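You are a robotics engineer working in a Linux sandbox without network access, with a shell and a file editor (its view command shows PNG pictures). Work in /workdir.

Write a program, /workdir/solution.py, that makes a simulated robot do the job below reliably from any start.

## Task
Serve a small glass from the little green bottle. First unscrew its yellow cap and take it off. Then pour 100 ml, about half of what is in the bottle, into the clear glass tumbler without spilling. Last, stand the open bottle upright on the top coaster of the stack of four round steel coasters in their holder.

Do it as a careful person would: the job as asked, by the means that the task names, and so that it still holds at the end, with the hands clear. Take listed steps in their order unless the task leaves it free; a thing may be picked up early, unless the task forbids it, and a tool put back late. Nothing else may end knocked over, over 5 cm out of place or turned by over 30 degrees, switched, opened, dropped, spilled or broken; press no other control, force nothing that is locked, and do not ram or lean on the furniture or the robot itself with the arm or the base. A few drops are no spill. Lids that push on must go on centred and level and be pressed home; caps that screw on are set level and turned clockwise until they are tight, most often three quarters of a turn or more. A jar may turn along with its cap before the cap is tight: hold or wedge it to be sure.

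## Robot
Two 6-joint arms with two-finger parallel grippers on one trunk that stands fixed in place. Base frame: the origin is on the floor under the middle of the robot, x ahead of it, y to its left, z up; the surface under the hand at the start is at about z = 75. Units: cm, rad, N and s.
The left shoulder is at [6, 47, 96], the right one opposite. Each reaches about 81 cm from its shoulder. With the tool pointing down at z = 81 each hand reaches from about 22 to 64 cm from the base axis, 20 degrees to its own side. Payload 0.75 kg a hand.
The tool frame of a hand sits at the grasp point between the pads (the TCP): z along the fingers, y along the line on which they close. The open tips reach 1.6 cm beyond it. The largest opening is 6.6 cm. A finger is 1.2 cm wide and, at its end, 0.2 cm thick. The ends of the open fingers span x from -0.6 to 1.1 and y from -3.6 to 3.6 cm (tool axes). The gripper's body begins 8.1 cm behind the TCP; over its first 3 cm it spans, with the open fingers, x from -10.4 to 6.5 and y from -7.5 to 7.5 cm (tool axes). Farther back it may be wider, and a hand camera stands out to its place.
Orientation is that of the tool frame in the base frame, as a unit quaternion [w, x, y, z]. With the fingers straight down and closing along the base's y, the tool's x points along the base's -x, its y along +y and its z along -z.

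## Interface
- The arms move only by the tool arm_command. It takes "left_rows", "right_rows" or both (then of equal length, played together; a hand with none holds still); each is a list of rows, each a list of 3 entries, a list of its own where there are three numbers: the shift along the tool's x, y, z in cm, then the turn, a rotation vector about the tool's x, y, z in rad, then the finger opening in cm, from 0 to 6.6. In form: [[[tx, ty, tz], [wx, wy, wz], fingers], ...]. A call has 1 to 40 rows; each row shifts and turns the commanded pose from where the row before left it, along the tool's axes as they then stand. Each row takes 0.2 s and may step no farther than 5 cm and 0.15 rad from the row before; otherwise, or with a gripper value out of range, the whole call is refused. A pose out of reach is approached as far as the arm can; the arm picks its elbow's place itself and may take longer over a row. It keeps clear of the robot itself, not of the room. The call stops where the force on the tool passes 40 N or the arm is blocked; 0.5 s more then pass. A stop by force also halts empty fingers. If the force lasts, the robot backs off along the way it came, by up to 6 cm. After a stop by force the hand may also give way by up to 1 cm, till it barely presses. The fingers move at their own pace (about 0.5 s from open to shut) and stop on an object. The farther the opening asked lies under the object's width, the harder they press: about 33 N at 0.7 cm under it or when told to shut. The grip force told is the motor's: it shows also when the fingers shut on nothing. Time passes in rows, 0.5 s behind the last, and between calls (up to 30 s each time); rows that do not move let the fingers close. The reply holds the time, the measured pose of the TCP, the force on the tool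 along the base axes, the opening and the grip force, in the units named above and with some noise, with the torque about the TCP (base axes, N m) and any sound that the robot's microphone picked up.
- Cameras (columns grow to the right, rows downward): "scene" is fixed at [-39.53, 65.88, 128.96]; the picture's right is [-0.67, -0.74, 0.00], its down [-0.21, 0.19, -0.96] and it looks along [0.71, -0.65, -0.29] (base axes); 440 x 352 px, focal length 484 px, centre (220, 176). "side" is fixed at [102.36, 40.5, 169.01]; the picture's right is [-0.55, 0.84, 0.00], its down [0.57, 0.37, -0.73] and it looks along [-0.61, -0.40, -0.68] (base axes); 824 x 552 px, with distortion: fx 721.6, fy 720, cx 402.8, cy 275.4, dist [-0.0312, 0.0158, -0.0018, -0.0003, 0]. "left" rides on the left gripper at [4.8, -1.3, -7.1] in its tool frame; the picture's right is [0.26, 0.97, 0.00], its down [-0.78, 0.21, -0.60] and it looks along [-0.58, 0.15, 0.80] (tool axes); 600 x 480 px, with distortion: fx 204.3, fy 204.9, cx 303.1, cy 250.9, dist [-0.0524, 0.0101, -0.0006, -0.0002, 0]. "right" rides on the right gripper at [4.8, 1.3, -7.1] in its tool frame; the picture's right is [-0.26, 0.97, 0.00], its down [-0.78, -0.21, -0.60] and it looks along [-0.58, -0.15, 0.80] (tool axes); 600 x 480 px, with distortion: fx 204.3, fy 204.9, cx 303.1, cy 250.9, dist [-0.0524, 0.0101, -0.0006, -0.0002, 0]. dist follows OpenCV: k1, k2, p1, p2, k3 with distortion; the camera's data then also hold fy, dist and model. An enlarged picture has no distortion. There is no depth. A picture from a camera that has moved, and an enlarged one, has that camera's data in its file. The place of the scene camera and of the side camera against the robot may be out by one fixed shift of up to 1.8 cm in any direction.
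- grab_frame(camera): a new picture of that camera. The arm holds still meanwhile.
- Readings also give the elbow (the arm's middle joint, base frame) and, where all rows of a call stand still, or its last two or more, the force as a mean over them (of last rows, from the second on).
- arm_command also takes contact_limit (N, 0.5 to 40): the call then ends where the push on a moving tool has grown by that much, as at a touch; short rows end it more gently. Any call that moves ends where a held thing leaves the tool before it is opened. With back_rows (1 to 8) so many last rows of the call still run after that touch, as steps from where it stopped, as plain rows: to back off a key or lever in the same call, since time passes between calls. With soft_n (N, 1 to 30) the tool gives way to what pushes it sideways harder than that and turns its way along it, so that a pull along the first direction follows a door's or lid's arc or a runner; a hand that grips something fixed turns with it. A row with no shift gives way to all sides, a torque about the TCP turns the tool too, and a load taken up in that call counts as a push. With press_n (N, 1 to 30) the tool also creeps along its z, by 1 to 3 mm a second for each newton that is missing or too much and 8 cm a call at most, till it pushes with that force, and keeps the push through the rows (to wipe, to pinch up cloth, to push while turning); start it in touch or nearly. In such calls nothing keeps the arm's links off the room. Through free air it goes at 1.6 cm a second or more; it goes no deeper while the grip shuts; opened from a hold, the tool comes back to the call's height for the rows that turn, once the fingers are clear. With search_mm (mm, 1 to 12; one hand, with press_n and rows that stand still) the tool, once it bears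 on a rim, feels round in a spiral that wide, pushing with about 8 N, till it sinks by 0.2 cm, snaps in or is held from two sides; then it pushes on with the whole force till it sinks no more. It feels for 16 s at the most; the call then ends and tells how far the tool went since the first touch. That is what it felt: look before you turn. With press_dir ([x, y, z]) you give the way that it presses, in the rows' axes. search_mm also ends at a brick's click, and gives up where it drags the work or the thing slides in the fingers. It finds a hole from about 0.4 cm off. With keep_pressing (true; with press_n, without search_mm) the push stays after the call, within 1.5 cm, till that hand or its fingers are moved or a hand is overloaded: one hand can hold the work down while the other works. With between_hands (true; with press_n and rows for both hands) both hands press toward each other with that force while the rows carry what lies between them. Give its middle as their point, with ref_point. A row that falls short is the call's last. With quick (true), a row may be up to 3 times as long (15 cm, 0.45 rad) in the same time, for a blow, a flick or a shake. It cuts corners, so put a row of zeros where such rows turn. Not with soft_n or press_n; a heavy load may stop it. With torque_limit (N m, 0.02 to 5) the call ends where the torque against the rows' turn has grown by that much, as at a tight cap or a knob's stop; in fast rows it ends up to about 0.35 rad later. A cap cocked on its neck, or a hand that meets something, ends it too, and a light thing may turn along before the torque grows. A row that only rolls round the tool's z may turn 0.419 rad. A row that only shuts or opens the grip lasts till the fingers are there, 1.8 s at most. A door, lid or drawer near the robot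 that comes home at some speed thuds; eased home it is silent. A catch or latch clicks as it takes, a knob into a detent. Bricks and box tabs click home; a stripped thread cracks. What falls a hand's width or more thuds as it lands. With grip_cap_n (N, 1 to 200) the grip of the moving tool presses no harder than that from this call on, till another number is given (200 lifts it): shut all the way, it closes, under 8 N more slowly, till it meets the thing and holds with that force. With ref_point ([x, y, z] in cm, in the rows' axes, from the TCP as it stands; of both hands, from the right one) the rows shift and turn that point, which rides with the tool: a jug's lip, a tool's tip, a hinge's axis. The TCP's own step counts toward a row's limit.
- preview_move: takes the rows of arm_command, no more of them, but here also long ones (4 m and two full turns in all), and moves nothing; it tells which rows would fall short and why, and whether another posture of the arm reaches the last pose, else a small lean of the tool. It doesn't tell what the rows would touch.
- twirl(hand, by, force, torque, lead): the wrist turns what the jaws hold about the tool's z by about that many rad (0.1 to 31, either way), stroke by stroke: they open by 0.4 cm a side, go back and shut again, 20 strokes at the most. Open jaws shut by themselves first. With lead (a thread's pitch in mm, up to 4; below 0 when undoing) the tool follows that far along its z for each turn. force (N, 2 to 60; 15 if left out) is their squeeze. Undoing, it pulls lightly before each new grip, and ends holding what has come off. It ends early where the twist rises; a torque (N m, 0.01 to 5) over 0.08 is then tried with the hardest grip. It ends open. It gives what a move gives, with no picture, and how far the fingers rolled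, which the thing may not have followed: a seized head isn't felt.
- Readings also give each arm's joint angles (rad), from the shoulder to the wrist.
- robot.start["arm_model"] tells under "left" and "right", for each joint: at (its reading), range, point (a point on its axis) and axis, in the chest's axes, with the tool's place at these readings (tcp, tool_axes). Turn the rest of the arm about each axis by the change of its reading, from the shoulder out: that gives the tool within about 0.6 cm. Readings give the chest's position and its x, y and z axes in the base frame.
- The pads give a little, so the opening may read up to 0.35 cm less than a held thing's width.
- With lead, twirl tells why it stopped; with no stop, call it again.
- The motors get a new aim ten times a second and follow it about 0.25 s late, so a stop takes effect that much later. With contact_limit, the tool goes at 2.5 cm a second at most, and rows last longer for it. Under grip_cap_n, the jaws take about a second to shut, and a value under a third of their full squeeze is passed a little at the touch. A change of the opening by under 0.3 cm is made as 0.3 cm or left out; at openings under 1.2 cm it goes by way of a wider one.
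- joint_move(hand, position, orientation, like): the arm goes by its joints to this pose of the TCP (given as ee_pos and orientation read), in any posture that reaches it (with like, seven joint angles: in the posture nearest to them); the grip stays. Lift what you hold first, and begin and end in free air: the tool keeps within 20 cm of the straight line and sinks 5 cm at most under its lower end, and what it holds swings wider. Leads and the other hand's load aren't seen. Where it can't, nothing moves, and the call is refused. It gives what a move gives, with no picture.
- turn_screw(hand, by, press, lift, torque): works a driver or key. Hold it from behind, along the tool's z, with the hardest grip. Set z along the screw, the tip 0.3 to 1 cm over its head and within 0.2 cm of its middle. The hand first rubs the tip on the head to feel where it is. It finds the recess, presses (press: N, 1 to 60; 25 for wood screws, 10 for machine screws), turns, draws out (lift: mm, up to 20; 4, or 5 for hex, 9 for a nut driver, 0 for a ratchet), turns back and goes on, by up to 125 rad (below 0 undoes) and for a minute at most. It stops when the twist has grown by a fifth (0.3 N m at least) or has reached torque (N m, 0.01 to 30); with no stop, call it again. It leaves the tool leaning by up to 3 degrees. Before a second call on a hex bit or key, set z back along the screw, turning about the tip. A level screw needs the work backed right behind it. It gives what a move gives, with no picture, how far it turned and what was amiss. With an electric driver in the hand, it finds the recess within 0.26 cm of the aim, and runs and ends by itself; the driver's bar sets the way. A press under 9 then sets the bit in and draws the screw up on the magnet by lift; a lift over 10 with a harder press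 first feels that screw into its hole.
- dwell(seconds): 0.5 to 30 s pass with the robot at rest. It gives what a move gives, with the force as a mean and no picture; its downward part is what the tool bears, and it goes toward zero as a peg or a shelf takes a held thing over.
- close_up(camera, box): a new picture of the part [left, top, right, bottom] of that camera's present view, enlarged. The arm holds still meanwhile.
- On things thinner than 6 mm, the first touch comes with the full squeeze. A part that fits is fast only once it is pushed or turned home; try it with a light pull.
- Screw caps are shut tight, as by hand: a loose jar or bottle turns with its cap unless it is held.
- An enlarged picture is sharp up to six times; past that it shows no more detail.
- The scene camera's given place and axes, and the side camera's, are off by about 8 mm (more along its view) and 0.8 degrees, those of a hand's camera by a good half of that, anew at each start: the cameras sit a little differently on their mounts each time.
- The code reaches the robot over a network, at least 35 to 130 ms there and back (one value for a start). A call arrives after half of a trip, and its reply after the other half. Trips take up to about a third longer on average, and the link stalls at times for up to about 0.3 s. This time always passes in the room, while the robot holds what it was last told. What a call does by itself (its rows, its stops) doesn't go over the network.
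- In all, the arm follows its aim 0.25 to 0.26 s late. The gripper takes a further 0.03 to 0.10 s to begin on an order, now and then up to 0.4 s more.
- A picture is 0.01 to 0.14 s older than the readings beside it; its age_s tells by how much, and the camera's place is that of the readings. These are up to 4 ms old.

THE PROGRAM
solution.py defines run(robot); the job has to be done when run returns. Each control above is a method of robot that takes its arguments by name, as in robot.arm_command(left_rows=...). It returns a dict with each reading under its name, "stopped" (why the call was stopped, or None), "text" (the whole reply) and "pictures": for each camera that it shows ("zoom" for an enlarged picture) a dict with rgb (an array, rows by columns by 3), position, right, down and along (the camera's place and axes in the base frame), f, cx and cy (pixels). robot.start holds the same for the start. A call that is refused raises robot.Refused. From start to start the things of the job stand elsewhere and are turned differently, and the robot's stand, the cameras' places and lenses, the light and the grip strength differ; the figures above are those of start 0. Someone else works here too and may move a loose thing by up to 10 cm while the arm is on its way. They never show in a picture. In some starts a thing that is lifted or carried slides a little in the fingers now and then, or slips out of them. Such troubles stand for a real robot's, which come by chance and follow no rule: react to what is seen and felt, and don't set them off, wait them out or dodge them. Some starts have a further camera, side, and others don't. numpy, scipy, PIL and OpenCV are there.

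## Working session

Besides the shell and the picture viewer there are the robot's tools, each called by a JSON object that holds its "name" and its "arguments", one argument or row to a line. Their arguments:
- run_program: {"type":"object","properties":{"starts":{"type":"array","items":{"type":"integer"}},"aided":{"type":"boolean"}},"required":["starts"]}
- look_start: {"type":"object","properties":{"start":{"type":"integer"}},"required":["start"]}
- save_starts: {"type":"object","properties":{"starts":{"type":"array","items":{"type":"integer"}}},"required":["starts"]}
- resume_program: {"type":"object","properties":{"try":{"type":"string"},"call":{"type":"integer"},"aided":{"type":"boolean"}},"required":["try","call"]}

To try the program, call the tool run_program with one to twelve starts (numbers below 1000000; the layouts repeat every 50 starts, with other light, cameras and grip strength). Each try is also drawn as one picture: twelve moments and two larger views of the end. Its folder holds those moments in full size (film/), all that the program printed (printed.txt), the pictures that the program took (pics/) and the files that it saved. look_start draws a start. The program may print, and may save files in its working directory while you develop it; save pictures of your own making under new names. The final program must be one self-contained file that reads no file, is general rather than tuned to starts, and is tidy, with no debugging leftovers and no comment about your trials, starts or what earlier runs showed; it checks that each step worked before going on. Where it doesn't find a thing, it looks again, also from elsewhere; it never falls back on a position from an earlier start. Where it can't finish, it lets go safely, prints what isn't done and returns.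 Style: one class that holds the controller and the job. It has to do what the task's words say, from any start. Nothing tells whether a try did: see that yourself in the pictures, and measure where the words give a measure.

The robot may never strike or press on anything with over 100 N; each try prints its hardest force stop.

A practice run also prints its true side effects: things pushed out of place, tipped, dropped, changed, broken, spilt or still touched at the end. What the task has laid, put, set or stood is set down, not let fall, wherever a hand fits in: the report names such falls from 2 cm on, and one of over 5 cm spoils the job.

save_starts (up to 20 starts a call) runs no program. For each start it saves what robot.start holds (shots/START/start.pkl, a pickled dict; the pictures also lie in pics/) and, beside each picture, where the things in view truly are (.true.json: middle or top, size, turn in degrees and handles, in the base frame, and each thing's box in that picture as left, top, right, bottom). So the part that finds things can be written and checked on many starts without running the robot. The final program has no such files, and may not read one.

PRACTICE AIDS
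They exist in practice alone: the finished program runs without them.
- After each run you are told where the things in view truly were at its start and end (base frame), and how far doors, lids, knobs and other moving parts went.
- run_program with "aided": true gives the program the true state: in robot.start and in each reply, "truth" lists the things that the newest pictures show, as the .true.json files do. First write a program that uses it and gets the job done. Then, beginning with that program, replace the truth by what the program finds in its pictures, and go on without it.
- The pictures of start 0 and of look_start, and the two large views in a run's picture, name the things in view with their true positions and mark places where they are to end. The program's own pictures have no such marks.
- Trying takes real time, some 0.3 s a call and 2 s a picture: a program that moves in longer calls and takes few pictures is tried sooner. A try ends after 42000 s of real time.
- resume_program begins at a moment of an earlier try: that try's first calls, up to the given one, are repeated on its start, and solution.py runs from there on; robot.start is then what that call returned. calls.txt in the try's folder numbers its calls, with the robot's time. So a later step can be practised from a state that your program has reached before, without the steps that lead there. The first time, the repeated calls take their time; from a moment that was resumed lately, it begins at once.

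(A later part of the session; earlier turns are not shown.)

{"name": "run_program", "arguments": {
  "starts": [0,1,7,9],
  "aided": true
}}

```text
start 0: the program ran to its end; ended at 214 s after 207 calls; force stops 0; side effects: none; picture: runs/021_start0/film.png
truly, at the start (base frame, cm): smoothie bottle middle [49.3, 3.4, 82.4], turned 49.0 degrees; tumbler middle [44.4, -10.3, 79.6], turned 45.0 degrees; steel coaster middle [46.0, 14.0, 77.7], turned -90.0 degrees; lid middle [49.3, 3.4, 89.4], turned 49.0 degrees; paper tissue middle [27.3, 37.5, 87.3], its own corners [[26.3, 39.9, 81.0], [28.1, 34.9, 81.0], [28.4, 34.6, 93.5], [26.4, 40.6, 93.5]], 5% lying open; steel coaster middle [46.0, 14.0, 77.0], turned -90.0 degrees; steel coaster middle [46.0, 14.0, 76.3], turned -90.0 degrees; steel coaster middle [46.0, 14.0, 75.6], turned -90.0 degrees; coaster holder middle [46.0, 14.0, 76.8], turned -90.0 degrees; tissue box middle [27.2, 37.5, 81.4], turned -70.0 degrees; marble paperweight middle [63.5, 21.9, 78.6], turned -80.0 degrees
truly, at the end (base frame, cm): smoothie bottle middle [46.1, 13.8, 85.5], turned 38.0 degrees; tumbler middle [44.4, -10.3, 79.6], turned 45.0 degrees; steel coaster middle [45.9, 13.8, 77.7], turned -90.0 degrees; lid middle [34.3, -2.7, 75.7], turned -80.0 degrees; steel coaster middle [45.9, 13.9, 77.0], turned -90.0 degrees; steel coaster middle [46.0, 13.9, 76.3], turned -90.0 degrees; steel coaster middle [46.0, 14.0, 75.6], turned -90.0 degrees; paper tissue middle [27.3, 37.5, 87.3], its own corners [[26.3, 39.9, 81.0], [28.1, 34.9, 81.0], [28.4, 34.6, 93.5], [26.4, 40.6, 93.5]], 5% lying open; coaster holder middle [46.0, 14.0, 76.8], turned -90.0 degrees; tissue box middle [27.2, 37.5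, 81.4], turned -70.0 degrees; marble paperweight middle [63.5, 21.9, 78.6], turned -80.0 degrees; near keyboard ctrl key middle [76.3, 1.2, 76.9], slid to -0.0 (shut 0.0, open 0.4); potted ivy middle [37.0, 58.2, 84.1], turned -90.0 degrees; near keyboard accent key middle [75.9, 8.8, 77.1], slid to -0.0 (shut 0.0, open 0.4); near keyboard tab key middle [76.4, 6.9, 77.0], slid to -0.0 (shut 0.0, open 0.4); near keyboard caps key middle [76.7, 5.1, 77.0], slid to -0.0 (shut 0.0, open 0.4)
truly, parts that move: near keyboard escape key slides from 0 (shut) to 4 (open) mm: -0 at the start, -0 to -0 on the way, -0 at the end; near keyboard accent key slides from 0 (shut) to 4 (open) mm: -0 at the start, -0 to -0 on the way, -0 at the end; near keyboard tab key slides from 0 (shut) to 4 (open) mm: -0 at the start, -0 to -0 on the way, -0 at the end; near keyboard caps key slides from 0 (shut) to 4 (open) mm: -0 at the start, -0 to -0 on the way, -0 at the end; near keyboard ctrl key slides from 0 (shut) to 4 (open) mm: -0 at the start, -0 to -0 on the way, -0 at the end; near keyboard shift key slides from 0 (shut) to 4 (open) mm: -0 at the start, -0 to -0 on the way, -0 at the end; near keyboard one key slides from 0 (shut) to 4 (open) mm: -0 at the start, -0 to -0 on the way, -0 at the end; near keyboard space key slides from 0 (shut) to 4 (open) mm: -0 at the start, -0 to -0 on the way, -0 at the end
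About 105 ml are in the tumbler.
Done: unscrewing the cap
Done: pouring 100 ml
Done: standing the bottle on the coasters

start 1: the program ran to its end; ended at 396 s after 330 calls; force stops 1, the hardest at 40 N; side effects: none; picture: runs/021_start1/film.png
truly, at the start (base frame, cm): smoothie bottle middle [38.5, 0.8, 82.4], turned 38.0 degrees; tumbler middle [59.4, -6.1, 79.6], turned 12.0 degrees; steel coaster middle [46.0, 19.0, 77.7], turned -90.0 degrees; lid middle [38.5, 0.8, 89.4], turned 38.0 degrees; steel coaster middle [46.0, 19.0, 77.0], turned -90.0 degrees; steel coaster middle [46.0, 19.0, 76.3], turned -90.0 degrees; steel coaster middle [46.0, 19.0, 75.6], turned -90.0 degrees; coaster holder middle [46.0, 19.0, 76.8], turned -90.0 degrees; paper tissue middle [27.3, 42.5, 87.3], its own corners [[26.3, 44.9, 81.0], [28.1, 39.9, 81.0], [28.4, 39.6, 93.5], [26.4, 45.6, 93.5]], 5% lying open; marble paperweight middle [58.3, 21.0, 78.6], turned -80.0 degrees; tissue box middle [27.2, 42.5, 81.4], turned -70.0 degrees
truly, at the end (base frame, cm): smoothie bottle middle [46.2, 18.7, 85.5], turned 75.0 degrees; tumbler middle [59.4, -6.1, 79.6], turned 12.0 degrees; steel coaster middle [46.0, 19.0, 77.7], turned -90.0 degrees; lid middle [39.9, 6.4, 75.7], turned -25.0 degrees; steel coaster middle [46.0, 19.0, 77.0], turned -90.0 degrees; steel coaster middle [46.0, 19.0, 76.3], turned -90.0 degrees; steel coaster middle [46.0, 19.0, 75.6], turned -90.0 degrees; coaster holder middle [46.0, 19.0, 76.8], turned -90.0 degrees; paper tissue middle [27.3, 42.5, 87.3], its own corners [[26.3, 44.9, 81.0], [28.1, 39.9, 81.0], [28.4, 39.6, 93.5], [26.4, 45.6, 93.5]], 5% lying open; marble paperweight middle [58.3, 21.0,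 78.6], turned -80.0 degrees; tissue box middle [27.2, 42.5, 81.4], turned -70.0 degrees; near keyboard accent key middle [70.7, 7.9, 77.1], slid to -0.0 (shut 0.0, open 0.4); near keyboard escape key middle [70.7, 10.4, 77.2], slid to -0.0 (shut 0.0, open 0.4); near keyboard tab key middle [71.2, 6.0, 77.0], slid to -0.0 (shut 0.0, open 0.4); near keyboard ctrl key middle [71.1, 0.3, 76.9], slid to -0.0 (shut 0.0, open 0.4); near keyboard caps key middle [71.5, 4.2, 77.0], slid to -0.0 (shut 0.0, open 0.4)
truly, parts that move: near keyboard ctrl key slides from 0 (shut) to 4 (open) mm: -0 at the start, -0 to -0 on the way, -0 at the end; near keyboard caps key slides from 0 (shut) to 4 (open) mm: -0 at the start, -0 to -0 on the way, -0 at the end; near keyboard shift key slides from 0 (shut) to 4 (open) mm: -0 at the start, -0 to -0 on the way, -0 at the end; near keyboard tab key slides from 0 (shut) to 4 (open) mm: -0 at the start, -0 to -0 on the way, -0 at the end; near keyboard accent key slides from 0 (shut) to 4 (open) mm: -0 at the start, -0 to -0 on the way, -0 at the end; near keyboard escape key slides from 0 (shut) to 4 (open) mm: -0 at the start, -0 to -0 on the way, -0 at the end; near keyboard one key slides from 0 (shut) to 4 (open) mm: -0 at the start, -0 to -0 on the way, -0 at the end; near keyboard function one key slides from 0 (shut) to 4 (open) mm: -0 at the start, -0 to -0 on the way, -0 at the end
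Mishap: the bottle has slid in the fingers
Mishap: the bottle has slid in the fingers
Mishap: the bottle has slid in the fingers
About 102 ml are in the tumbler.
Done: unscrewing the cap
Done: pouring 100 ml
Done: standing the bottle on the coasters

start 7: the program ran to its end; ended at 305 s after 188 calls; force stops 0; side effects: smoothie bottle tipped; spilled 165 ml or g; smoothie bottle/cap is still touched; something was spilt; picture: runs/021_start7/film.png
truly, at the start (base frame, cm): smoothie bottle middle [34.1, -9.3, 82.4], turned 49.0 degrees; tumbler middle [48.6, -2.0, 79.6], turned -132.0 degrees; steel coaster middle [46.0, 14.0, 77.7], turned -90.0 degrees; lid middle [34.1, -9.3, 89.4], turned 49.0 degrees; steel coaster middle [46.0, 14.0, 77.0], turned -90.0 degrees; paper tissue middle [27.3, 37.5, 87.3], its own corners [[26.3, 39.9, 81.0], [28.1, 34.9, 81.0], [28.4, 34.6, 93.5], [26.4, 40.6, 93.5]], 5% lying open; steel coaster middle [46.0, 14.0, 76.3], turned -90.0 degrees; steel coaster middle [46.0, 14.0, 75.6], turned -90.0 degrees; coaster holder middle [46.0, 14.0, 76.8], turned -90.0 degrees; tissue box middle [27.2, 37.5, 81.4], turned -70.0 degrees
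truly, at the end (base frame, cm): smoothie bottle middle [29.9, 2.8, 77.8], turned 23.0 degrees; tumbler middle [48.6, -2.0, 79.6], turned -132.0 degrees; steel coaster middle [46.0, 14.0, 77.7], turned -90.0 degrees; lid middle [29.5, -15.8, 96.4], turned 16.0 degrees; steel coaster middle [46.0, 14.0, 77.0], turned -90.0 degrees; steel coaster middle [46.0, 14.0, 76.3], turned -90.0 degrees; steel coaster middle [46.0, 14.0, 75.6], turned -90.0 degrees; coaster holder middle [46.0, 14.0, 76.8], turned -90.0 degrees; paper tissue middle [27.3, 37.5, 87.3], its own corners [[26.3, 39.9, 81.0], [28.1, 34.9, 81.0], [28.4, 34.6, 93.5], [26.4, 40.6, 93.5]], 5% lying open; marble paperweight middle [63.5, 9.0, 78.6], turned -80.0 degrees; tissue box middle [27.2, 37.5, 81.4], turned -70.0 degrees
truly, parts that move: near keyboard accent key slides from 0 (shut) to 4 (open) mm: -0 at the start, -0 to -0 on the way, -0 at the end; near keyboard escape key slides from 0 (shut) to 4 (open) mm: -0 at the start, -0 to -0 on the way, -0 at the end; near keyboard tab key slides from 0 (shut) to 4 (open) mm: -0 at the start, -0 to -0 on the way, -0 at the end; near keyboard ctrl key slides from 0 (shut) to 4 (open) mm: -0 at the start, -0 to -0 on the way, -0 at the end; near keyboard caps key slides from 0 (shut) to 4 (open) mm: -0 at the start, -0 to -0 on the way, -0 at the end; near keyboard shift key slides from 0 (shut) to 4 (open) mm: -0 at the start, -0 to -0 on the way, -0 at the end; near keyboard fn key slides from 0 (shut) to 4 (open) mm: -0 at the start, -0 to -0 on the way, -0 at the end; desk lamp arm turns from 0 (shut) to 60 (open) degrees: -0 at the start, -0 to -0 on the way, -0 at the end
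Mishap: the bottle has slipped out of the fingers
Mishap: the left hand does not see the bottle where expected
Mishap: the left hand does not see the bottle where expected
Mishap: the left hand does not see the bottle where expected
Mishap: the left hand does not see the bottle where expected
Mishap: the left hand does not see the bottle where expected
Mishap: the right hand cannot reach [33.  3. 78.]
About 0 ml are in the tumbler.
Done: unscrewing the cap
Not done: pouring 100 ml
Not done: standing the bottle on the coasters

start 9: the program ran to its end; ended at 117 s after 90 calls; force stops 0; side effects: smoothie bottle is still touched; picture: runs/021_start9/film.png
truly, at the start (base frame, cm): smoothie bottle middle [45.8, -2.5, 82.4], turned -137.0 degrees; tumbler middle [57.3, -2.2, 79.6], turned 113.0 degrees; steel coaster middle [46.0, 14.0, 77.7], turned -90.0 degrees; paper tissue middle [27.3, 37.5, 87.3], its own corners [[26.3, 39.9, 81.0], [28.1, 34.9, 81.0], [28.4, 34.6, 93.5], [26.4, 40.6, 93.5]], 5% lying open; lid middle [45.8, -2.5, 89.4], turned -137.0 degrees; steel coaster middle [46.0, 14.0, 77.0], turned -90.0 degrees; steel coaster middle [46.0, 14.0, 76.3], turned -90.0 degrees; steel coaster middle [46.0, 14.0, 75.6], turned -90.0 degrees; coaster holder middle [46.0, 14.0, 76.8], turned -90.0 degrees; tissue box middle [27.2, 37.5, 81.4], turned -70.0 degrees; marble paperweight middle [57.1, 16.0, 78.6], turned -80.0 degrees; potted ivy middle [37.0, 58.2, 84.1], turned -90.0 degrees
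truly, at the end (base frame, cm): smoothie bottle middle [42.0, 5.6, 82.4], turned -129.0 degrees; tumbler middle [57.3, -2.2, 79.6], turned 113.0 degrees; steel coaster middle [46.0, 14.0, 77.7], turned -90.0 degrees; lid middle [42.1, 5.5, 89.4], turned -129.0 degrees; steel coaster middle [46.0, 14.0, 77.0], turned -90.0 degrees; steel coaster middle [46.0, 14.0, 76.3], turned -90.0 degrees; steel coaster middle [46.0, 14.0, 75.6], turned -90.0 degrees; coaster holder middle [46.0, 14.0, 76.8], turned -90.0 degrees; marble paperweight middle [57.1, 16.0, 78.6], turned -80.0 degrees; near keyboard escape key middle [69.5, 5.4, 77.2], slid to -0.0 (shut 0.0, open 0.4); near keyboard accent key middle [69.5, 2.9, 77.1], slid to -0.0 (shut 0.0, open 0.4); near keyboard tab key middle [70.0, 1.0, 77.0], slid to -0.0 (shut 0.0, open 0.4); near keyboard caps key middle [70.3, -0.8, 77.0], slid to -0.0 (shut 0.0, open 0.4); near keyboard one key middle [71.4, 3.0, 77.1], slid to -0.0 (shut 0.0, open 0.4); near keyboard function one key middle [71.7, 5.5, 77.2], slid to -0.0 (shut 0.0, open 0.4); near keyboard ctrl key middle [69.9, -4.7, 76.9], slid to -0.0 (shut 0.0, open 0.4)
truly, parts that move: near keyboard escape key slides from 0 (shut) to 4 (open) mm: -0 at the start, -0 to -0 on the way, -0 at the end; near keyboard accent key slides from 0 (shut) to 4 (open) mm: -0 at the start, -0 to -0 on the way, -0 at the end; near keyboard tab key slides from 0 (shut) to 4 (open) mm: -0 at the start, -0 to -0 on the way, -0 at the end; near keyboard caps key slides from 0 (shut) to 4 (open) mm: -0 at the start, -0 to -0 on the way, -0 at the end; near keyboard function one key slides from 0 (shut) to 4 (open) mm: -0 at the start, -0 to -0 on the way, -0 at the end; near keyboard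 one key slides from 0 (shut) to 4 (open) mm: -0 at the start, -0 to -0 on the way, -0 at the end; near keyboard ctrl key slides from 0 (shut) to 4 (open) mm: -0 at the start, -0 to -0 on the way, -0 at the end; near keyboard shift key slides from 0 (shut) to 4 (open) mm: -0 at the start, -0 to -0 on the way, -0 at the end
Mishap: the bottle has slipped out of the fingers
Mishap: the left hand cannot reach [42.  6. 94.]
Mishap: the left hand cannot reach [ 40.   7. 108.]
Mishap: the left hand cannot reach [ 40.   7. 108.]
Mishap: the left hand cannot reach [ 40.   7. 108.]
Mishap: the left hand cannot reach [ 40.   7. 108.]
Mishap: the left hand cannot reach [ 40.   7. 108.]
About 0 ml are in the tumbler.
Not done: unscrewing the cap
Not done: pouring 100 ml
Not done: standing the bottle on the coasters
```

```bash
cd /workdir; f(){ cut -c1-${2:-220} runs/$1/notes.txt | grep -v "^  File\|^    \|^$\|Traceback"; }; f 021_start7 | head -48; echo ......; f 021_start9 | head -40
```

```text
[3.4 w12 p7]  see l tumbler q0.54 e[-0.94 -0.83  0.2 ] a3.1 0.53 0.52 0.51
[3.4 w17 p7]  see l coasters q0.82 e[-0.85 -0.57 -0.83] a4.0 0.78
[3.4 w23 p7]  see l bottle q0.70 e[-1.2   0.59  0.3 ] a2.5
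[14.6 w40 p12]  see r tumbler q0.55 e[ 1.05 -1.82  0.43] a5.5 0.55 0.52 0.47
[14.6 w44 p12]  see r coasters q0.68 e[ 2.03 -1.27 -0.23] a4.7 0.66 0.60
[14.6 w50 p12]  see r bottle q0.73 e[ 0.61 -0.71  0.31] a5.2 0.69
[14.6 w50 p12] survey tumbler [ 0.06 -1.32] coasters [ 0.59 -0.92] bottle [-0.29 -0.06]
[24.6 w60 p13]  see l bottle q0.73 e[-0.87 -0.15  0.04] a2.6 0.71
[24.6 w61 p14]  see l tumbler q0.51 e[-0.67 -1.1  -0.41] a3.5
[30.1 w68 p15]  see l bottle q0.66 e[-1.34 -0.38 -0.22] a2.1 0.42
[31.7 w70 p16]  see l bottle q0.67 e[-1.16 -0.42 -0.28] a2.4
[33.3 w73 p17]  see l bottle q0.70 e[-1.04 -0.39 -0.31] a2.5
[36.7 w78 p17]  fingers left 4.0 5.1 at [33.28 -9.94 82.1 ] moved [ 0.01 -0.09  0.06] B[34.1, -9.3, 82.4] tilt 0 lid [34.1, -9.3, 89.4]
[36.7 w78 p17] TAKE_BOTTLE  L [33.28 -9.94 82.1 ] [ 1.06  1.48  0.15 -0.75 -0.04] helper [ 28.   -19.11 107.75] B[34.1, -9.3, 82.4] tilt 0
[43.7 w93 p18]  see r bottle q0.73 e[-0.58 -0.43 -0.2 ] a4.5 0.56
[47.8 w100 p19]  see r bottle q0.65 e[-0.46 -0.21  0.19] a4.4 0.65
[51.7 w109 p19]  fingers right 2.8 3.88 at [33.71 -9.86 90.31] moved [ 0.2  -0.27 -0.1 ] B[34.0, -9.4, 82.4] tilt 0 lid [34.0, -9.5, 89.4]
[51.7 w109 p19] GRIP_CAP  L [ 33.24 -10.03  82.09] [ 1.06  1.48  0.15 -0.75 -0.04] helper [33.71 -9.86 90.31] B[34.0, -9.4, 82.4] tilt 0
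[66.9 w145 p19] UNSCREW True L [ 33.09 -10.16  82.1 ] [ 1.06  1.47  0.15 -0.75 -0.05] helper [33.62 -9.75 93.03] B[33.9, -9.6, 82.4] tilt 0
[68.5 w148 p19] UNCAP  L [ 33.09 -10.17  82.09] [ 1.06  1.47  0.15 -0.75 -0.05] helper [ 28.89 -15.87  97.32] B[33.9, -9.6, 82.4] tilt 0
[70.4 w152 p20]  grip h7.43 [-0.97 -0.   -0.23]  5.08
[74.3 w208 p20] STOP arm_command stopped in row 12 (left hand): the held thing left the tool; the commanded pose is now the measured one ['t: 74.3', "left joints allow a turn about the tool's z of: [1.745, -2.967]", 'sto
RuntimeError: the bottle has slipped out of the fingers
[74.3 w208 p20] RECOVER the bottle has slipped out of the fingers
[75.7 w237 p20]  fingers left 6.6 6.56 at [31.16  7.26 86.5 ] moved [ 0.02  0.04 -0.09] B[29.9, 2.8, 77.8] tilt 90 lid [29.4, -15.8, 96.4]
[81.9 w313 p20] LET_GO  L [ 28.11  19.05 108.15] [-0.2   1.84  0.24  0.88 -0.4 ] helper [ 28.86 -15.99  97.3 ] B[29.9, 2.8, 77.8] tilt 90
[82.7 w350 p25]  see l tumbler q0.53 e[-0.9  -0.82  0.17] a3.1 0.53 0.53 0.53
[82.7 w352 p25]  see l coasters q0.82 e[-0.86 -0.46 -0.83] a3.9 0.78
[82.7 w355 p25]  see l bottle
[95.0 w498 p30]  see l tumbler q0.59 e[-0.95 -0.08 -0.18] a2.4 0.58 0.56 0.55
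[95.0 w500 p30]  see l coasters q0.64 e[-0.56  0.47 -0.45] a1.9 0.63
[95.0 w503 p30]  see l bottle
[106.7 w642 p35]  see l bottle
[114.4 w707 p40]  see l bottle
[114.4 w707 p40] survey tumbler [-0.93 -0.45] coasters [-0.71  0.01] bottle [  3.74 -12.41]
[122.3 w727 p41]  see l bottle
RuntimeError: the left hand does not see the bottle where expected
[122.3 w727 p41] RECOVER the left hand does not see the bottle where expected
[123.8 w730 p41]  fingers left 6.6 6.56 at [28.5   1.23 96.08] moved [-0.03  0.01  0.01] B[29.9, 2.8, 77.8] tilt 90 lid [29.5, -15.8, 96.4]
[128.0 w739 p41] LET_GO  L [ 27.97  18.96 108.23] [-0.21  1.84  0.23  0.87 -0.4 ] helper [ 28.88 -16.01  97.31] B[29.9, 2.8, 77.8] tilt 90
[128.8 w753 p46]  see l tumbler q0.53 e[-1.05 -0.76  0.19] a3.1 0.53 0.52 0.51
[128.8 w755 p46]  see l coasters q0.82 e[-0.92 -0.5  -0.8 ] a3.9 0.78
[128.8 w758 p46]  see l bottle
[141.2 w795 p51]  see l tumbler q0.60 e[-0.97 -0.06 -0.21] a2.5 0.58 0.56 0.55
[141.2 w797 p51]  see l coasters q0.65 e[-0.55  0.58 -0.5 ] a1.8 0.64
[141.2 w800 p51]  see l bottle
[152.5 w834 p56]  see l bottle
[160.0 w861 p61]  see l bottle
......
[3.0 w12 p7]  see l tumbler q0.48 e[ 0.91  1.39 -0.5 ] a0.8
[3.0 w16 p7]  see l coasters q0.73 e[-0.06  1.52 -1.37] a1.0 0.69
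[3.0 w22 p7]  see l bottle q0.63 e[ 0.67  1.35 -0.09] a0.9 0.61 0.60 0.57
[14.0 w40 p12]  see r tumbler q0.49 e[-0.87  1.93  0.42] a5.5 0.49
[14.0 w44 p12]  see r coasters q0.65 e[-1.56  1.68  0.38] a6.0 0.60 0.56
[14.0 w49 p12]  see r bottle q0.70 e[-0.99  1.27  0.26] a5.9 0.69 0.67 0.54
[14.0 w49 p12] survey tumbler [0.02 1.66] coasters [-0.81  1.6 ] bottle [-0.16  1.31]
[23.8 w60 p13]  see l bottle q0.57 e[ 0.08  0.7  -0.33] a1.0
[23.8 w61 p14]  see l tumbler q0.45 e[ 0.33  0.36 -0.62] a1.2
[28.7 w67 p15]  see l bottle q0.57 e[ 0.03  0.04 -1.12] a2.0 0.56
[32.1 w72 p16]  see l bottle q0.61 e[ 0.12 -0.05 -0.78] a2.0 0.41
[34.4 w76 p17]  see l bottle q0.60 e[ 0.21 -0.09 -0.86] a1.4 0.41
[38.6 w82 p17]  fingers left 4.0 5.04 at [46.31 -2.89 81.68] moved [-0.03 -0.05  0.02] B[45.9, -2.4, 82.4] tilt 0 lid [45.9, -2.4, 89.4]
[38.6 w82 p17] TAKE_BOTTLE  L [46.31 -2.89 81.68] [ 1.09  1.43 -0.   -0.74 -0.02] helper [ 27.85 -19.14 107.81] B[45.9, -2.4, 82.4] tilt 0
[40.8 w88 p18]  grip h7.36 [-0.98 -0.01 -0.21]  5.04
[43.7 w93 p18] STOP arm_command stopped in row 6 (left hand): the held thing left the tool; the commanded pose is now the measured one ['t: 43.7', "left joints allow a turn about the tool's z of: [2.967, -2.967]", 'stopp
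RuntimeError: the bottle has slipped out of the fingers
[43.7 w93 p18] RECOVER the bottle has slipped out of the fingers
[44.9 w95 p18]  fingers right 6.6 6.59 at [ 27.85 -19.16 107.84] moved [ 0.   -0.01  0.  ] B[39.2, -4.7, 82.6] tilt 10 lid [38.1, -5.3, 89.5]
[45.7 w97 p18] LET_GO  L [38.75 -5.08 86.7 ] [ 0.92  1.6  -0.01 -0.77 -0.01] helper [ 28.   -18.84 107.69] B[39.2, -4.7, 82.6] tilt 10
[47.1 w99 p18]  fingers left 6.6 6.57 at [38.84 -5.02 86.7 ] moved [0.09 0.06 0.  ] B[40.2, -4.4, 82.5] tilt 3 lid [39.9, -4.7, 89.5]
[52.9 w111 p18] LET_GO  L [ 27.82  19.37 108.24] [-0.22  1.86  0.25  0.88 -0.41] helper [ 28.08 -18.79 107.83] B[42.1, -1.7, 82.4] tilt 0
[53.6 w119 p23]  see l tumbler
[53.6 w121 p23]  see l coasters q0.73 e[-0.06  1.54 -1.35] a1.0 0.69
[53.6 w124 p23]  see l bottle q0.67 e[ 0.43  1.44 -0.08] a0.5 0.64 0.60 0.49
[62.8 w144 p28]  see r tumbler q0.50 e[-0.92  1.93  0.38] a5.6
[62.8 w146 p28]  see r coasters q0.63 e[-1.69  1.76  0.33] a6.2 0.60 0.59
[62.8 w150 p28]  see r bottle q0.66 e[-1.3   0.61  0.13] a5.7 0.66 0.66 0.40
[75.0 w176 p33]  see l tumbler q0.58 e[ 0.25  0.14 -0.  ] a2.3 0.52 0.50
[75.0 w176 p33] survey tumbler [-0.33  1.04] coasters [-0.87  1.65] bottle [-0.43  1.03]
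[80.0 w185 p34]  see r bottle q0.66 e[-1.12  1.28 -0.23] a5.2
[80.0 w187 p35]  see r tumbler q0.51 e[-0.89  2.82 -0.24] a5.4
[85.0 w196 p36]  see r bottle q0.62 e[-2.3   1.74 -0.74] a4.8 0.45
[87.3 w202 p37]  see r bottle q0.61 e[-2.    1.75 -0.63] a4.5
[89.6 w207 p38]  see r bottle q0.65 e[-1.73  1.66 -0.55] a4.4
[92.9 w213 p38]  fingers right 4.0 5.04 at [40.64  0.14 81.91] moved [ 0.05  0.03 -0.01] B[42.1, -1.7, 82.4] tilt 0 lid [42.1, -1.7, 89.4]
[92.9 w213 p38] TAKE_BOTTLE  R [40.64  0.14 81.91] [ 1.    1.69  0.05 -0.92 -0.1 ] helper [ 45.32  26.23 108.32] B[42.1, -1.7, 82.4] tilt 0
[94.9 w219 p39]  grip h7.36 [-0.98 -0.   -0.21]  5.04
[97.2 w225 p40]  grip h7.46 [-0.98  0.   -0.22]  5.04
[97.2 w225 p40] CARRY  R [40.25  6.92 85.29] [ 1.    1.48 -0.01 -0.72 -0.07] helper [ 45.33  26.23 108.3 ] B[41.7, 5.2, 85.8] tilt 2
```

View /workdir/runs/021_start7/film.png

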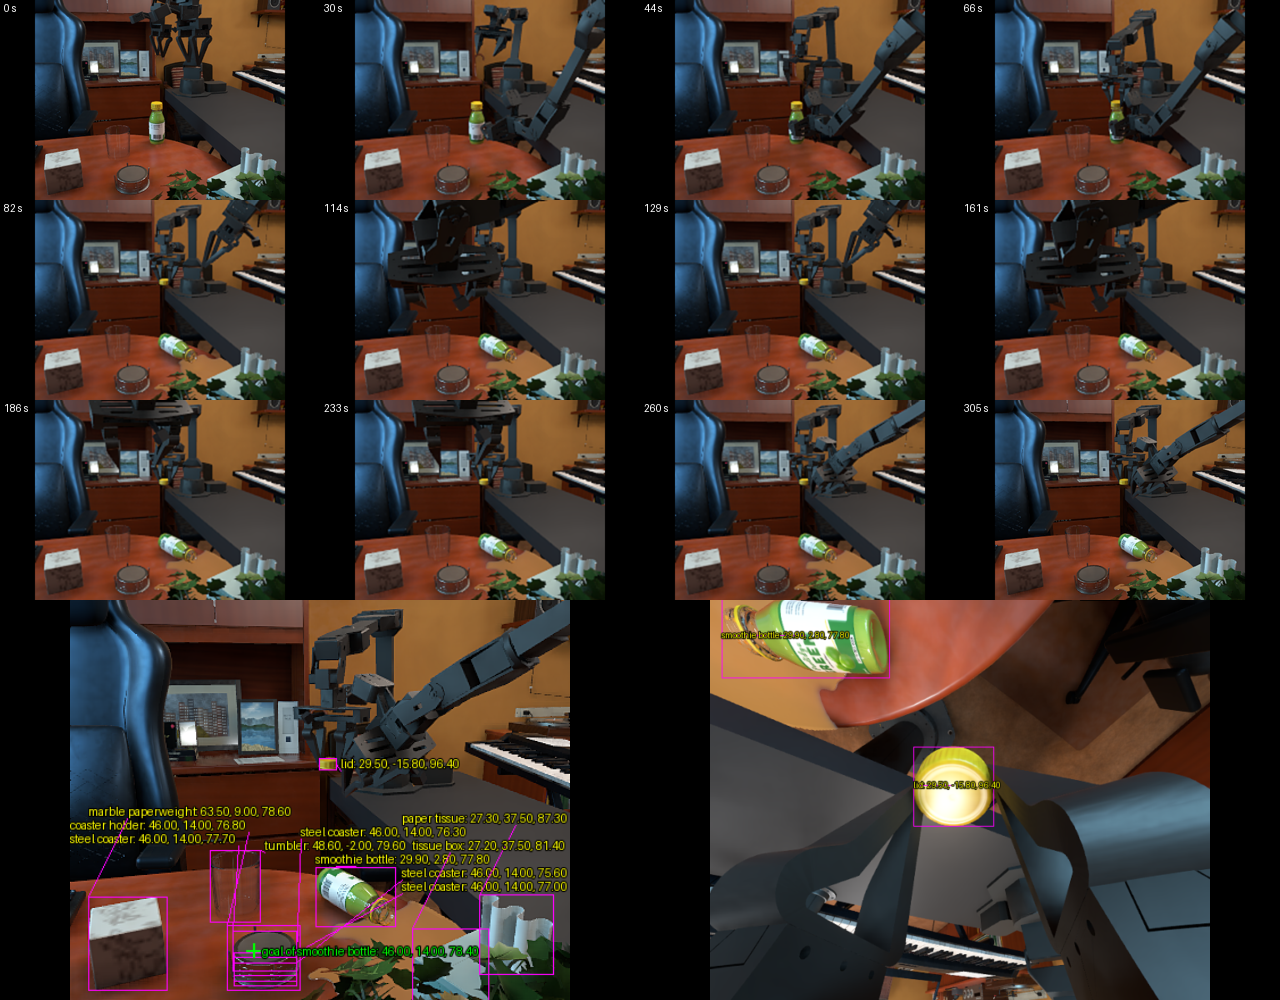

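```bash
cd /workdir; ls runs/021_start9 runs/021_start9/film | head -40; sed -n '26,36p' runs/021_start9/calls.txt | cut -c1-400; grep -h STOP runs/021_start[79]/notes.txt | cut -c1-900; grep -h "grip h\|RECOVER\|TAKE_B\|CARRY\|STOP\|POUR\|UNCAP" runs/021_start1/notes.txt | cut -c1-170
```

```text
runs/021_start9:
calls.txt
film
film.png
log.pkl
notes.txt
pics
printed.txt
solution.py

runs/021_start9/film:
00_0s.png
01_14s.png
02_30s.png
03_36s.png
04_49s.png
05_63s.png
06_80s.png
07_86s.png
08_99s.png
09_104s.png
10_117s.png
11_117s.png
26 34.5 s close_up
27 36.2 s arm_command
28 37.0 s arm_command
29 38.6 s arm_command
30 39.9 s arm_command
31 40.8 s arm_command
32 40.9 s grab_frame
33 43.7 s arm_command
34 44.9 s arm_command
35 45.7 s arm_command
36 47.1 s arm_command
[74.3 w208 p20] STOP arm_command stopped in row 12 (left hand): the held thing left the tool; the commanded pose is now the measured one ['t: 74.3', "left joints allow a turn about the tool's z of: [1.745, -2.967]", 'stopped in row 12 (left hand): the held thing left the tool; the commanded pose is now the measured one'] [1.2, 0.8, 4.7] [0.7, 0.8, 0.3]
[43.7 w93 p18] STOP arm_command stopped in row 6 (left hand): the held thing left the tool; the commanded pose is now the measured one ['t: 43.7', "left joints allow a turn about the tool's z of: [2.967, -2.967]", 'stopped in row 6 (left hand): the held thing left the tool; the commanded pose is now the measured one'] [-0.1, 0.4, -0.7] [0.1, 2.2, 2.7]
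[37.3 w80 p17] TAKE_BOTTLE  R [37.5   1.86 82.65] [ 0.97  1.71  0.02 -0.94 -0.07] helper [ 27.82  19.13 107.94] B[38.5, 0.8, 82.4] tilt 0
[41.5 w91 p18]  grip h10.95 [-0.99 -0.01 -0.16]  4.58
[41.5 w91 p18] RECOVER the bottle has slid in the fingers
[90.3 w175 p33] TAKE_BOTTLE  R [37.39  2.08 82.89] [ 0.97  1.71  0.04 -0.94 -0.08] helper [ 27.86  19.31 107.68] B[38.4, 1.1, 82.4] tilt 0
[92.2 w181 p34]  grip h7.48 [-0.98  0.01 -0.2 ]  5.05
[94.2 w186 p35]  grip h7.51 [-0.98  0.01 -0.2 ]  5.05
[94.2 w186 p35] CARRY  R [39.87  6.57 85.32] [ 1.    1.5   0.01 -0.76 -0.07] helper [ 27.85  19.32 107.7 ] B[40.9, 5.6, 84.8] tilt 1
[125.9 w255 p37] STOP arm_command stopped in row 11 (left hand): the force on the tool passed its limit at 40 N (the readings are from after the stop); the commanded pose
[132.9 w272 p37] UNCAP  R [39.63  6.93 82.93] [ 1.07  1.47  0.   -0.82 -0.06] helper [35.63 11.73 96.93] B[40.7, 6.0, 82.4] tilt 1
[134.0 w276 p38]  grip h7.49 [-0.98 -0.01 -0.19]  5.04
[137.0 w284 p39]  grip h7.49 [-0.98 -0.   -0.19]  5.04
[137.0 w284 p39] CARRY  R [32.19 -3.5  85.  ] [ 0.82  2.03 -0.   -1.12 -0.06] helper [35.59 11.79 96.93] B[33.2, -4.5, 84.5] tilt 1
[164.4 w337 p41]  grip h7.50 [-0.98 -0.   -0.19]  5.04
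[167.2 w343 p42]  grip h7.48 [-0.98 -0.01 -0.19]  5.04
[168.8 w347 p43]  grip h7.45 [-0.98 -0.01 -0.19]  5.04
[170.3 w351 p44]  grip h7.49 [-0.98 -0.01 -0.19]  5.04
[170.3 w351 p44] CARRY  R [52.13  2.85 89.67] [ 0.99  1.3  -0.   -0.56 -0.05] helper [56.6  15.48 95.95] B[52.9, 1.8, 89.2] tilt 1
[210.6 w832 p85] POUR  R [50.76  3.55 88.19] [ 1.05  1.31 -0.01 -0.69 -0.07] helper [56.61 15.52 95.46] B[51.6, 2.5, 87.7] tilt 5
[219.1 w849 p86]  grip h7.59 [-0.98 -0.01 -0.2 ]  4.98
[222.6 w856 p87]  grip h7.54 [-0.98 -0.02 -0.2 ]  4.97
[222.6 w856 p87] CARRY  R [36.64  0.12 84.89] [ 0.9   1.81  0.   -0.99 -0.07] helper [ 27.75  19.67 108.76] B[37.5, -1.0, 84.3] tilt 2
[251.9 w914 p92] TAKE_BOTTLE  L [37.79 -1.   82.89] [ 0.97  1.74  0.   -0.97 -0.  ] helper [ 27.72 -19.86 108.11] B[37.8, -0.8, 82.4] tilt 0
[253.7 w918 p93]  grip h7.49 [-0.98  0.   -0.21]  5.03
[255.4 w925 p94]  grip h9.95 [-0.98  0.06 -0.17]  5.26
[255.4 w925 p94] RECOVER the bottle has slid in the fingers
[262.3 w947 p94] STOP arm_command None ['t: 262.3', "left hand out of reach, approached as far as the arm can: row 1 (row 1: the arm can't take that pose from this postur
[267.0 w958 p94] STOP arm_command None ['t: 267.0', "left hand out of reach, approached as far as the arm can: row 8 (row 8: the arm can't take that pose from this postur
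[306.0 w1027 p109] TAKE_BOTTLE  L [40.22  0.01 82.78] [ 0.99  1.69 -0.31 -0.97  0.12] helper [ 28.08 -19.02 108.33] B[40.1, 0.1, 82.4] tilt 0
[309.4 w1039 p110]  grip h10.26 [-0.99 -0.03 -0.14]  4.91
[309.4 w1039 p110] RECOVER the bottle has slid in the fingers
[315.5 w1052 p110] STOP arm_command None ['t: 315.5', "left hand out of reach, approached as far as the arm can: row 1 (row 1: the arm can't take that pose from this post
[355.8 w1128 p125] TAKE_BOTTLE  L [40.09  0.49 83.07] [ 0.97  1.72 -0.3  -0.96  0.13] helper [ 28.05 -18.88 108.42] B[40.1, 0.6, 82.4] tilt 0
[357.7 w1134 p126]  grip h7.58 [-0.98  0.01 -0.2 ]  5.04
[360.6 w1140 p127]  grip h7.73 [-0.98 -0.   -0.21]  5.04
[362.9 w1144 p128]  grip h7.75 [-0.98 -0.   -0.21]  5.04
[364.9 w1149 p129]  grip h7.73 [-0.98 -0.01 -0.21]  5.03
[366.8 w1153 p130]  grip h7.73 [-0.98 -0.01 -0.21]  5.03
[368.7 w1157 p131]  grip h7.76 [-0.98 -0.   -0.21]  5.03
[371.6 w1163 p132]  grip h7.77 [-0.98 -0.   -0.21]  5.03
[373.5 w1167 p133]  grip h7.71 [-0.98 -0.   -0.21]  5.03
[375.5 w1172 p134]  grip h7.77 [-0.98 -0.   -0.21]  5.03
[375.5 w1172 p134] CARRY  L [44.78 19.67 89.13] [ 0.64  2.14 -0.52 -1.07  0.17] helper [ 28.04 -18.92 108.54] B[44.8, 19.5, 88.5] tilt 0
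[389.7 w1200 p139] STOP arm_command None ['t: 389.7', "left hand out of reach, approached as far as the arm can: row 1 (row 1: the arm can't take that pose from this post
```

```bash
cd /workdir; f(){ cut -c1-${2:-220} runs/$1/notes.txt | grep -v "^  File\|^    \|^$\|Traceback"; }; f 021_start9 | sed -n '41,52p'; f 020_start7 | grep -B6 -A6 "RECOVER" | head -30; grep -h -A3 "UNCAP" runs/017_start7/notes.txt | cut -c1-300
```

```text
[105.0 w240 p40]  lower right [40.25  6.92 85.29] [40.38  7.19 81.85] [-8.9, -13.4, 10.5]
[105.0 w240 p40] STAND_AT  R [40.38  7.19 81.85] [ 1.1   1.43 -0.01 -0.79 -0.07] helper [ 45.34  26.23 108.26] B[41.9, 5.5, 82.4] tilt 1
[110.0 w251 p41]  see l bottle q0.73 e[0.56 0.19 0.2 ] a3.7
RuntimeError: the left hand cannot reach [42.  6. 94.]
[110.0 w251 p41] RECOVER the left hand cannot reach [42.  6. 94.]
[112.1 w255 p41]  fingers left 6.6 6.55 at [40.33  7.   97.74] moved [-0.02 -0.02 -0.02] B[42.0, 5.6, 82.4] tilt 1 lid [42.1, 5.5, 89.4]
[112.1 w255 p41] RECOVER the left hand cannot reach [42.  6. 94.]
[113.3 w258 p41]  fingers left 6.6 6.55 at [40.33  7.   97.72] moved [ 0.    0.   -0.02] B[42.0, 5.6, 82.4] tilt 1 lid [42.1, 5.5, 89.4]
[113.3 w258 p41] RECOVER the left hand cannot reach [42.  6. 94.]
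[114.4 w260 p41]  fingers left 6.6 6.55 at [40.32  7.01 97.71] moved [-0.01  0.01 -0.01] B[42.0, 5.6, 82.4] tilt 1 lid [42.1, 5.5, 89.4]
[114.4 w260 p41] RECOVER the left hand cannot reach [42.  6. 94.]
[115.6 w262 p41]  fingers left 6.6 6.55 at [40.3   7.01 97.7 ] moved [-0.02  0.   -0.01] B[42.0, 5.6, 82.4] tilt 1 lid [42.1, 5.5, 89.4]
[47.3 w94 p19]  fingers right 2.8 3.86 at [33.68 -9.72 90.29] moved [ 0.24 -0.19 -0.06] B[34.0, -9.5, 82.4] tilt 1 lid [33.9, -9.5, 89.4]
[47.3 w94 p19] GRIP_CAP  L [ 33.17 -10.05  82.1 ] [ 1.06  1.48  0.15 -0.75 -0.04] helper [33.68 -9.72 90.29] B[34.0, -9.5, 82.4] tilt 1
[62.5 w127 p19] UNSCREW True L [ 33.08 -10.19  82.1 ] [ 1.06  1.47  0.15 -0.75 -0.05] helper [33.74 -9.88 92.74] B[33.9, -9.6, 82.4] tilt 0
[64.0 w130 p19] UNCAP  L [ 33.08 -10.2   82.1 ] [ 1.06  1.47  0.15 -0.75 -0.05] helper [ 28.81 -16.08  97.06] B[33.9, -9.6, 82.4] tilt 0
[65.9 w135 p20]  grip h9.74 [-0.98 -0.   -0.22]  5.02
RuntimeError: the bottle has slid in the fingers
[65.9 w135 p20] RECOVER the bottle has slid in the fingers
[69.0 w142 p20]  lower left [ 33.02 -10.05  84.35] [ 33.35 -10.13  84.3 ] [4.1, -2.2, 3.5]
[70.4 w144 p20]  fingers left 6.6 6.6 at [33.03 -9.99 83.71] moved [-0.32  0.14 -0.59] B[33.9, -9.2, 82.4] tilt 0 lid [29.1, -16.1, 96.2]
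[76.0 w153 p20] LET_GO  L [ 27.61  19.   108.25] [-0.22  1.86  0.24  0.87 -0.41] helper [ 28.71 -16.24  97.04] B[33.9, -9.2, 82.4] tilt 0
[76.7 w160 p25]  see l tumbler q0.53 e[-0.95 -0.72  0.32] a2.9 0.53 0.52 0.51
[76.7 w162 p25]  see l coasters q0.82 e[-0.86 -0.51 -0.81] a3.9 0.78
[76.7 w164 p25]  see l bottle q0.77 e[-1.15  0.47 -0.09] a2.5
[68.9 w139 p19] UNCAP  L [ 33.23 -10.11  82.18] [ 1.05  1.47  0.15 -0.74 -0.04] helper [ 28.76 -15.77  97.44] B[34.0, -9.5, 82.4] tilt 1
[70.9 w144 p20]  grip h7.52 [-0.98 -0.01 -0.21]  5.08
[74.3 w175 p20] STOP arm_command stopped in row 9 (left hand): the held thing left the tool; the commanded pose is now the measured one t: 74.3 left_ee_pos: [32.08, 2.36, 88.38] left_orientation: [0.558, 0.402, 0.657, -0.31] left_force: [-1.3, 2.7, 3.1] left_moment: [0.21, 0.14, -0.02] left_gripper_
[74.3 w175 p20] Traceback (most recent call last):
```

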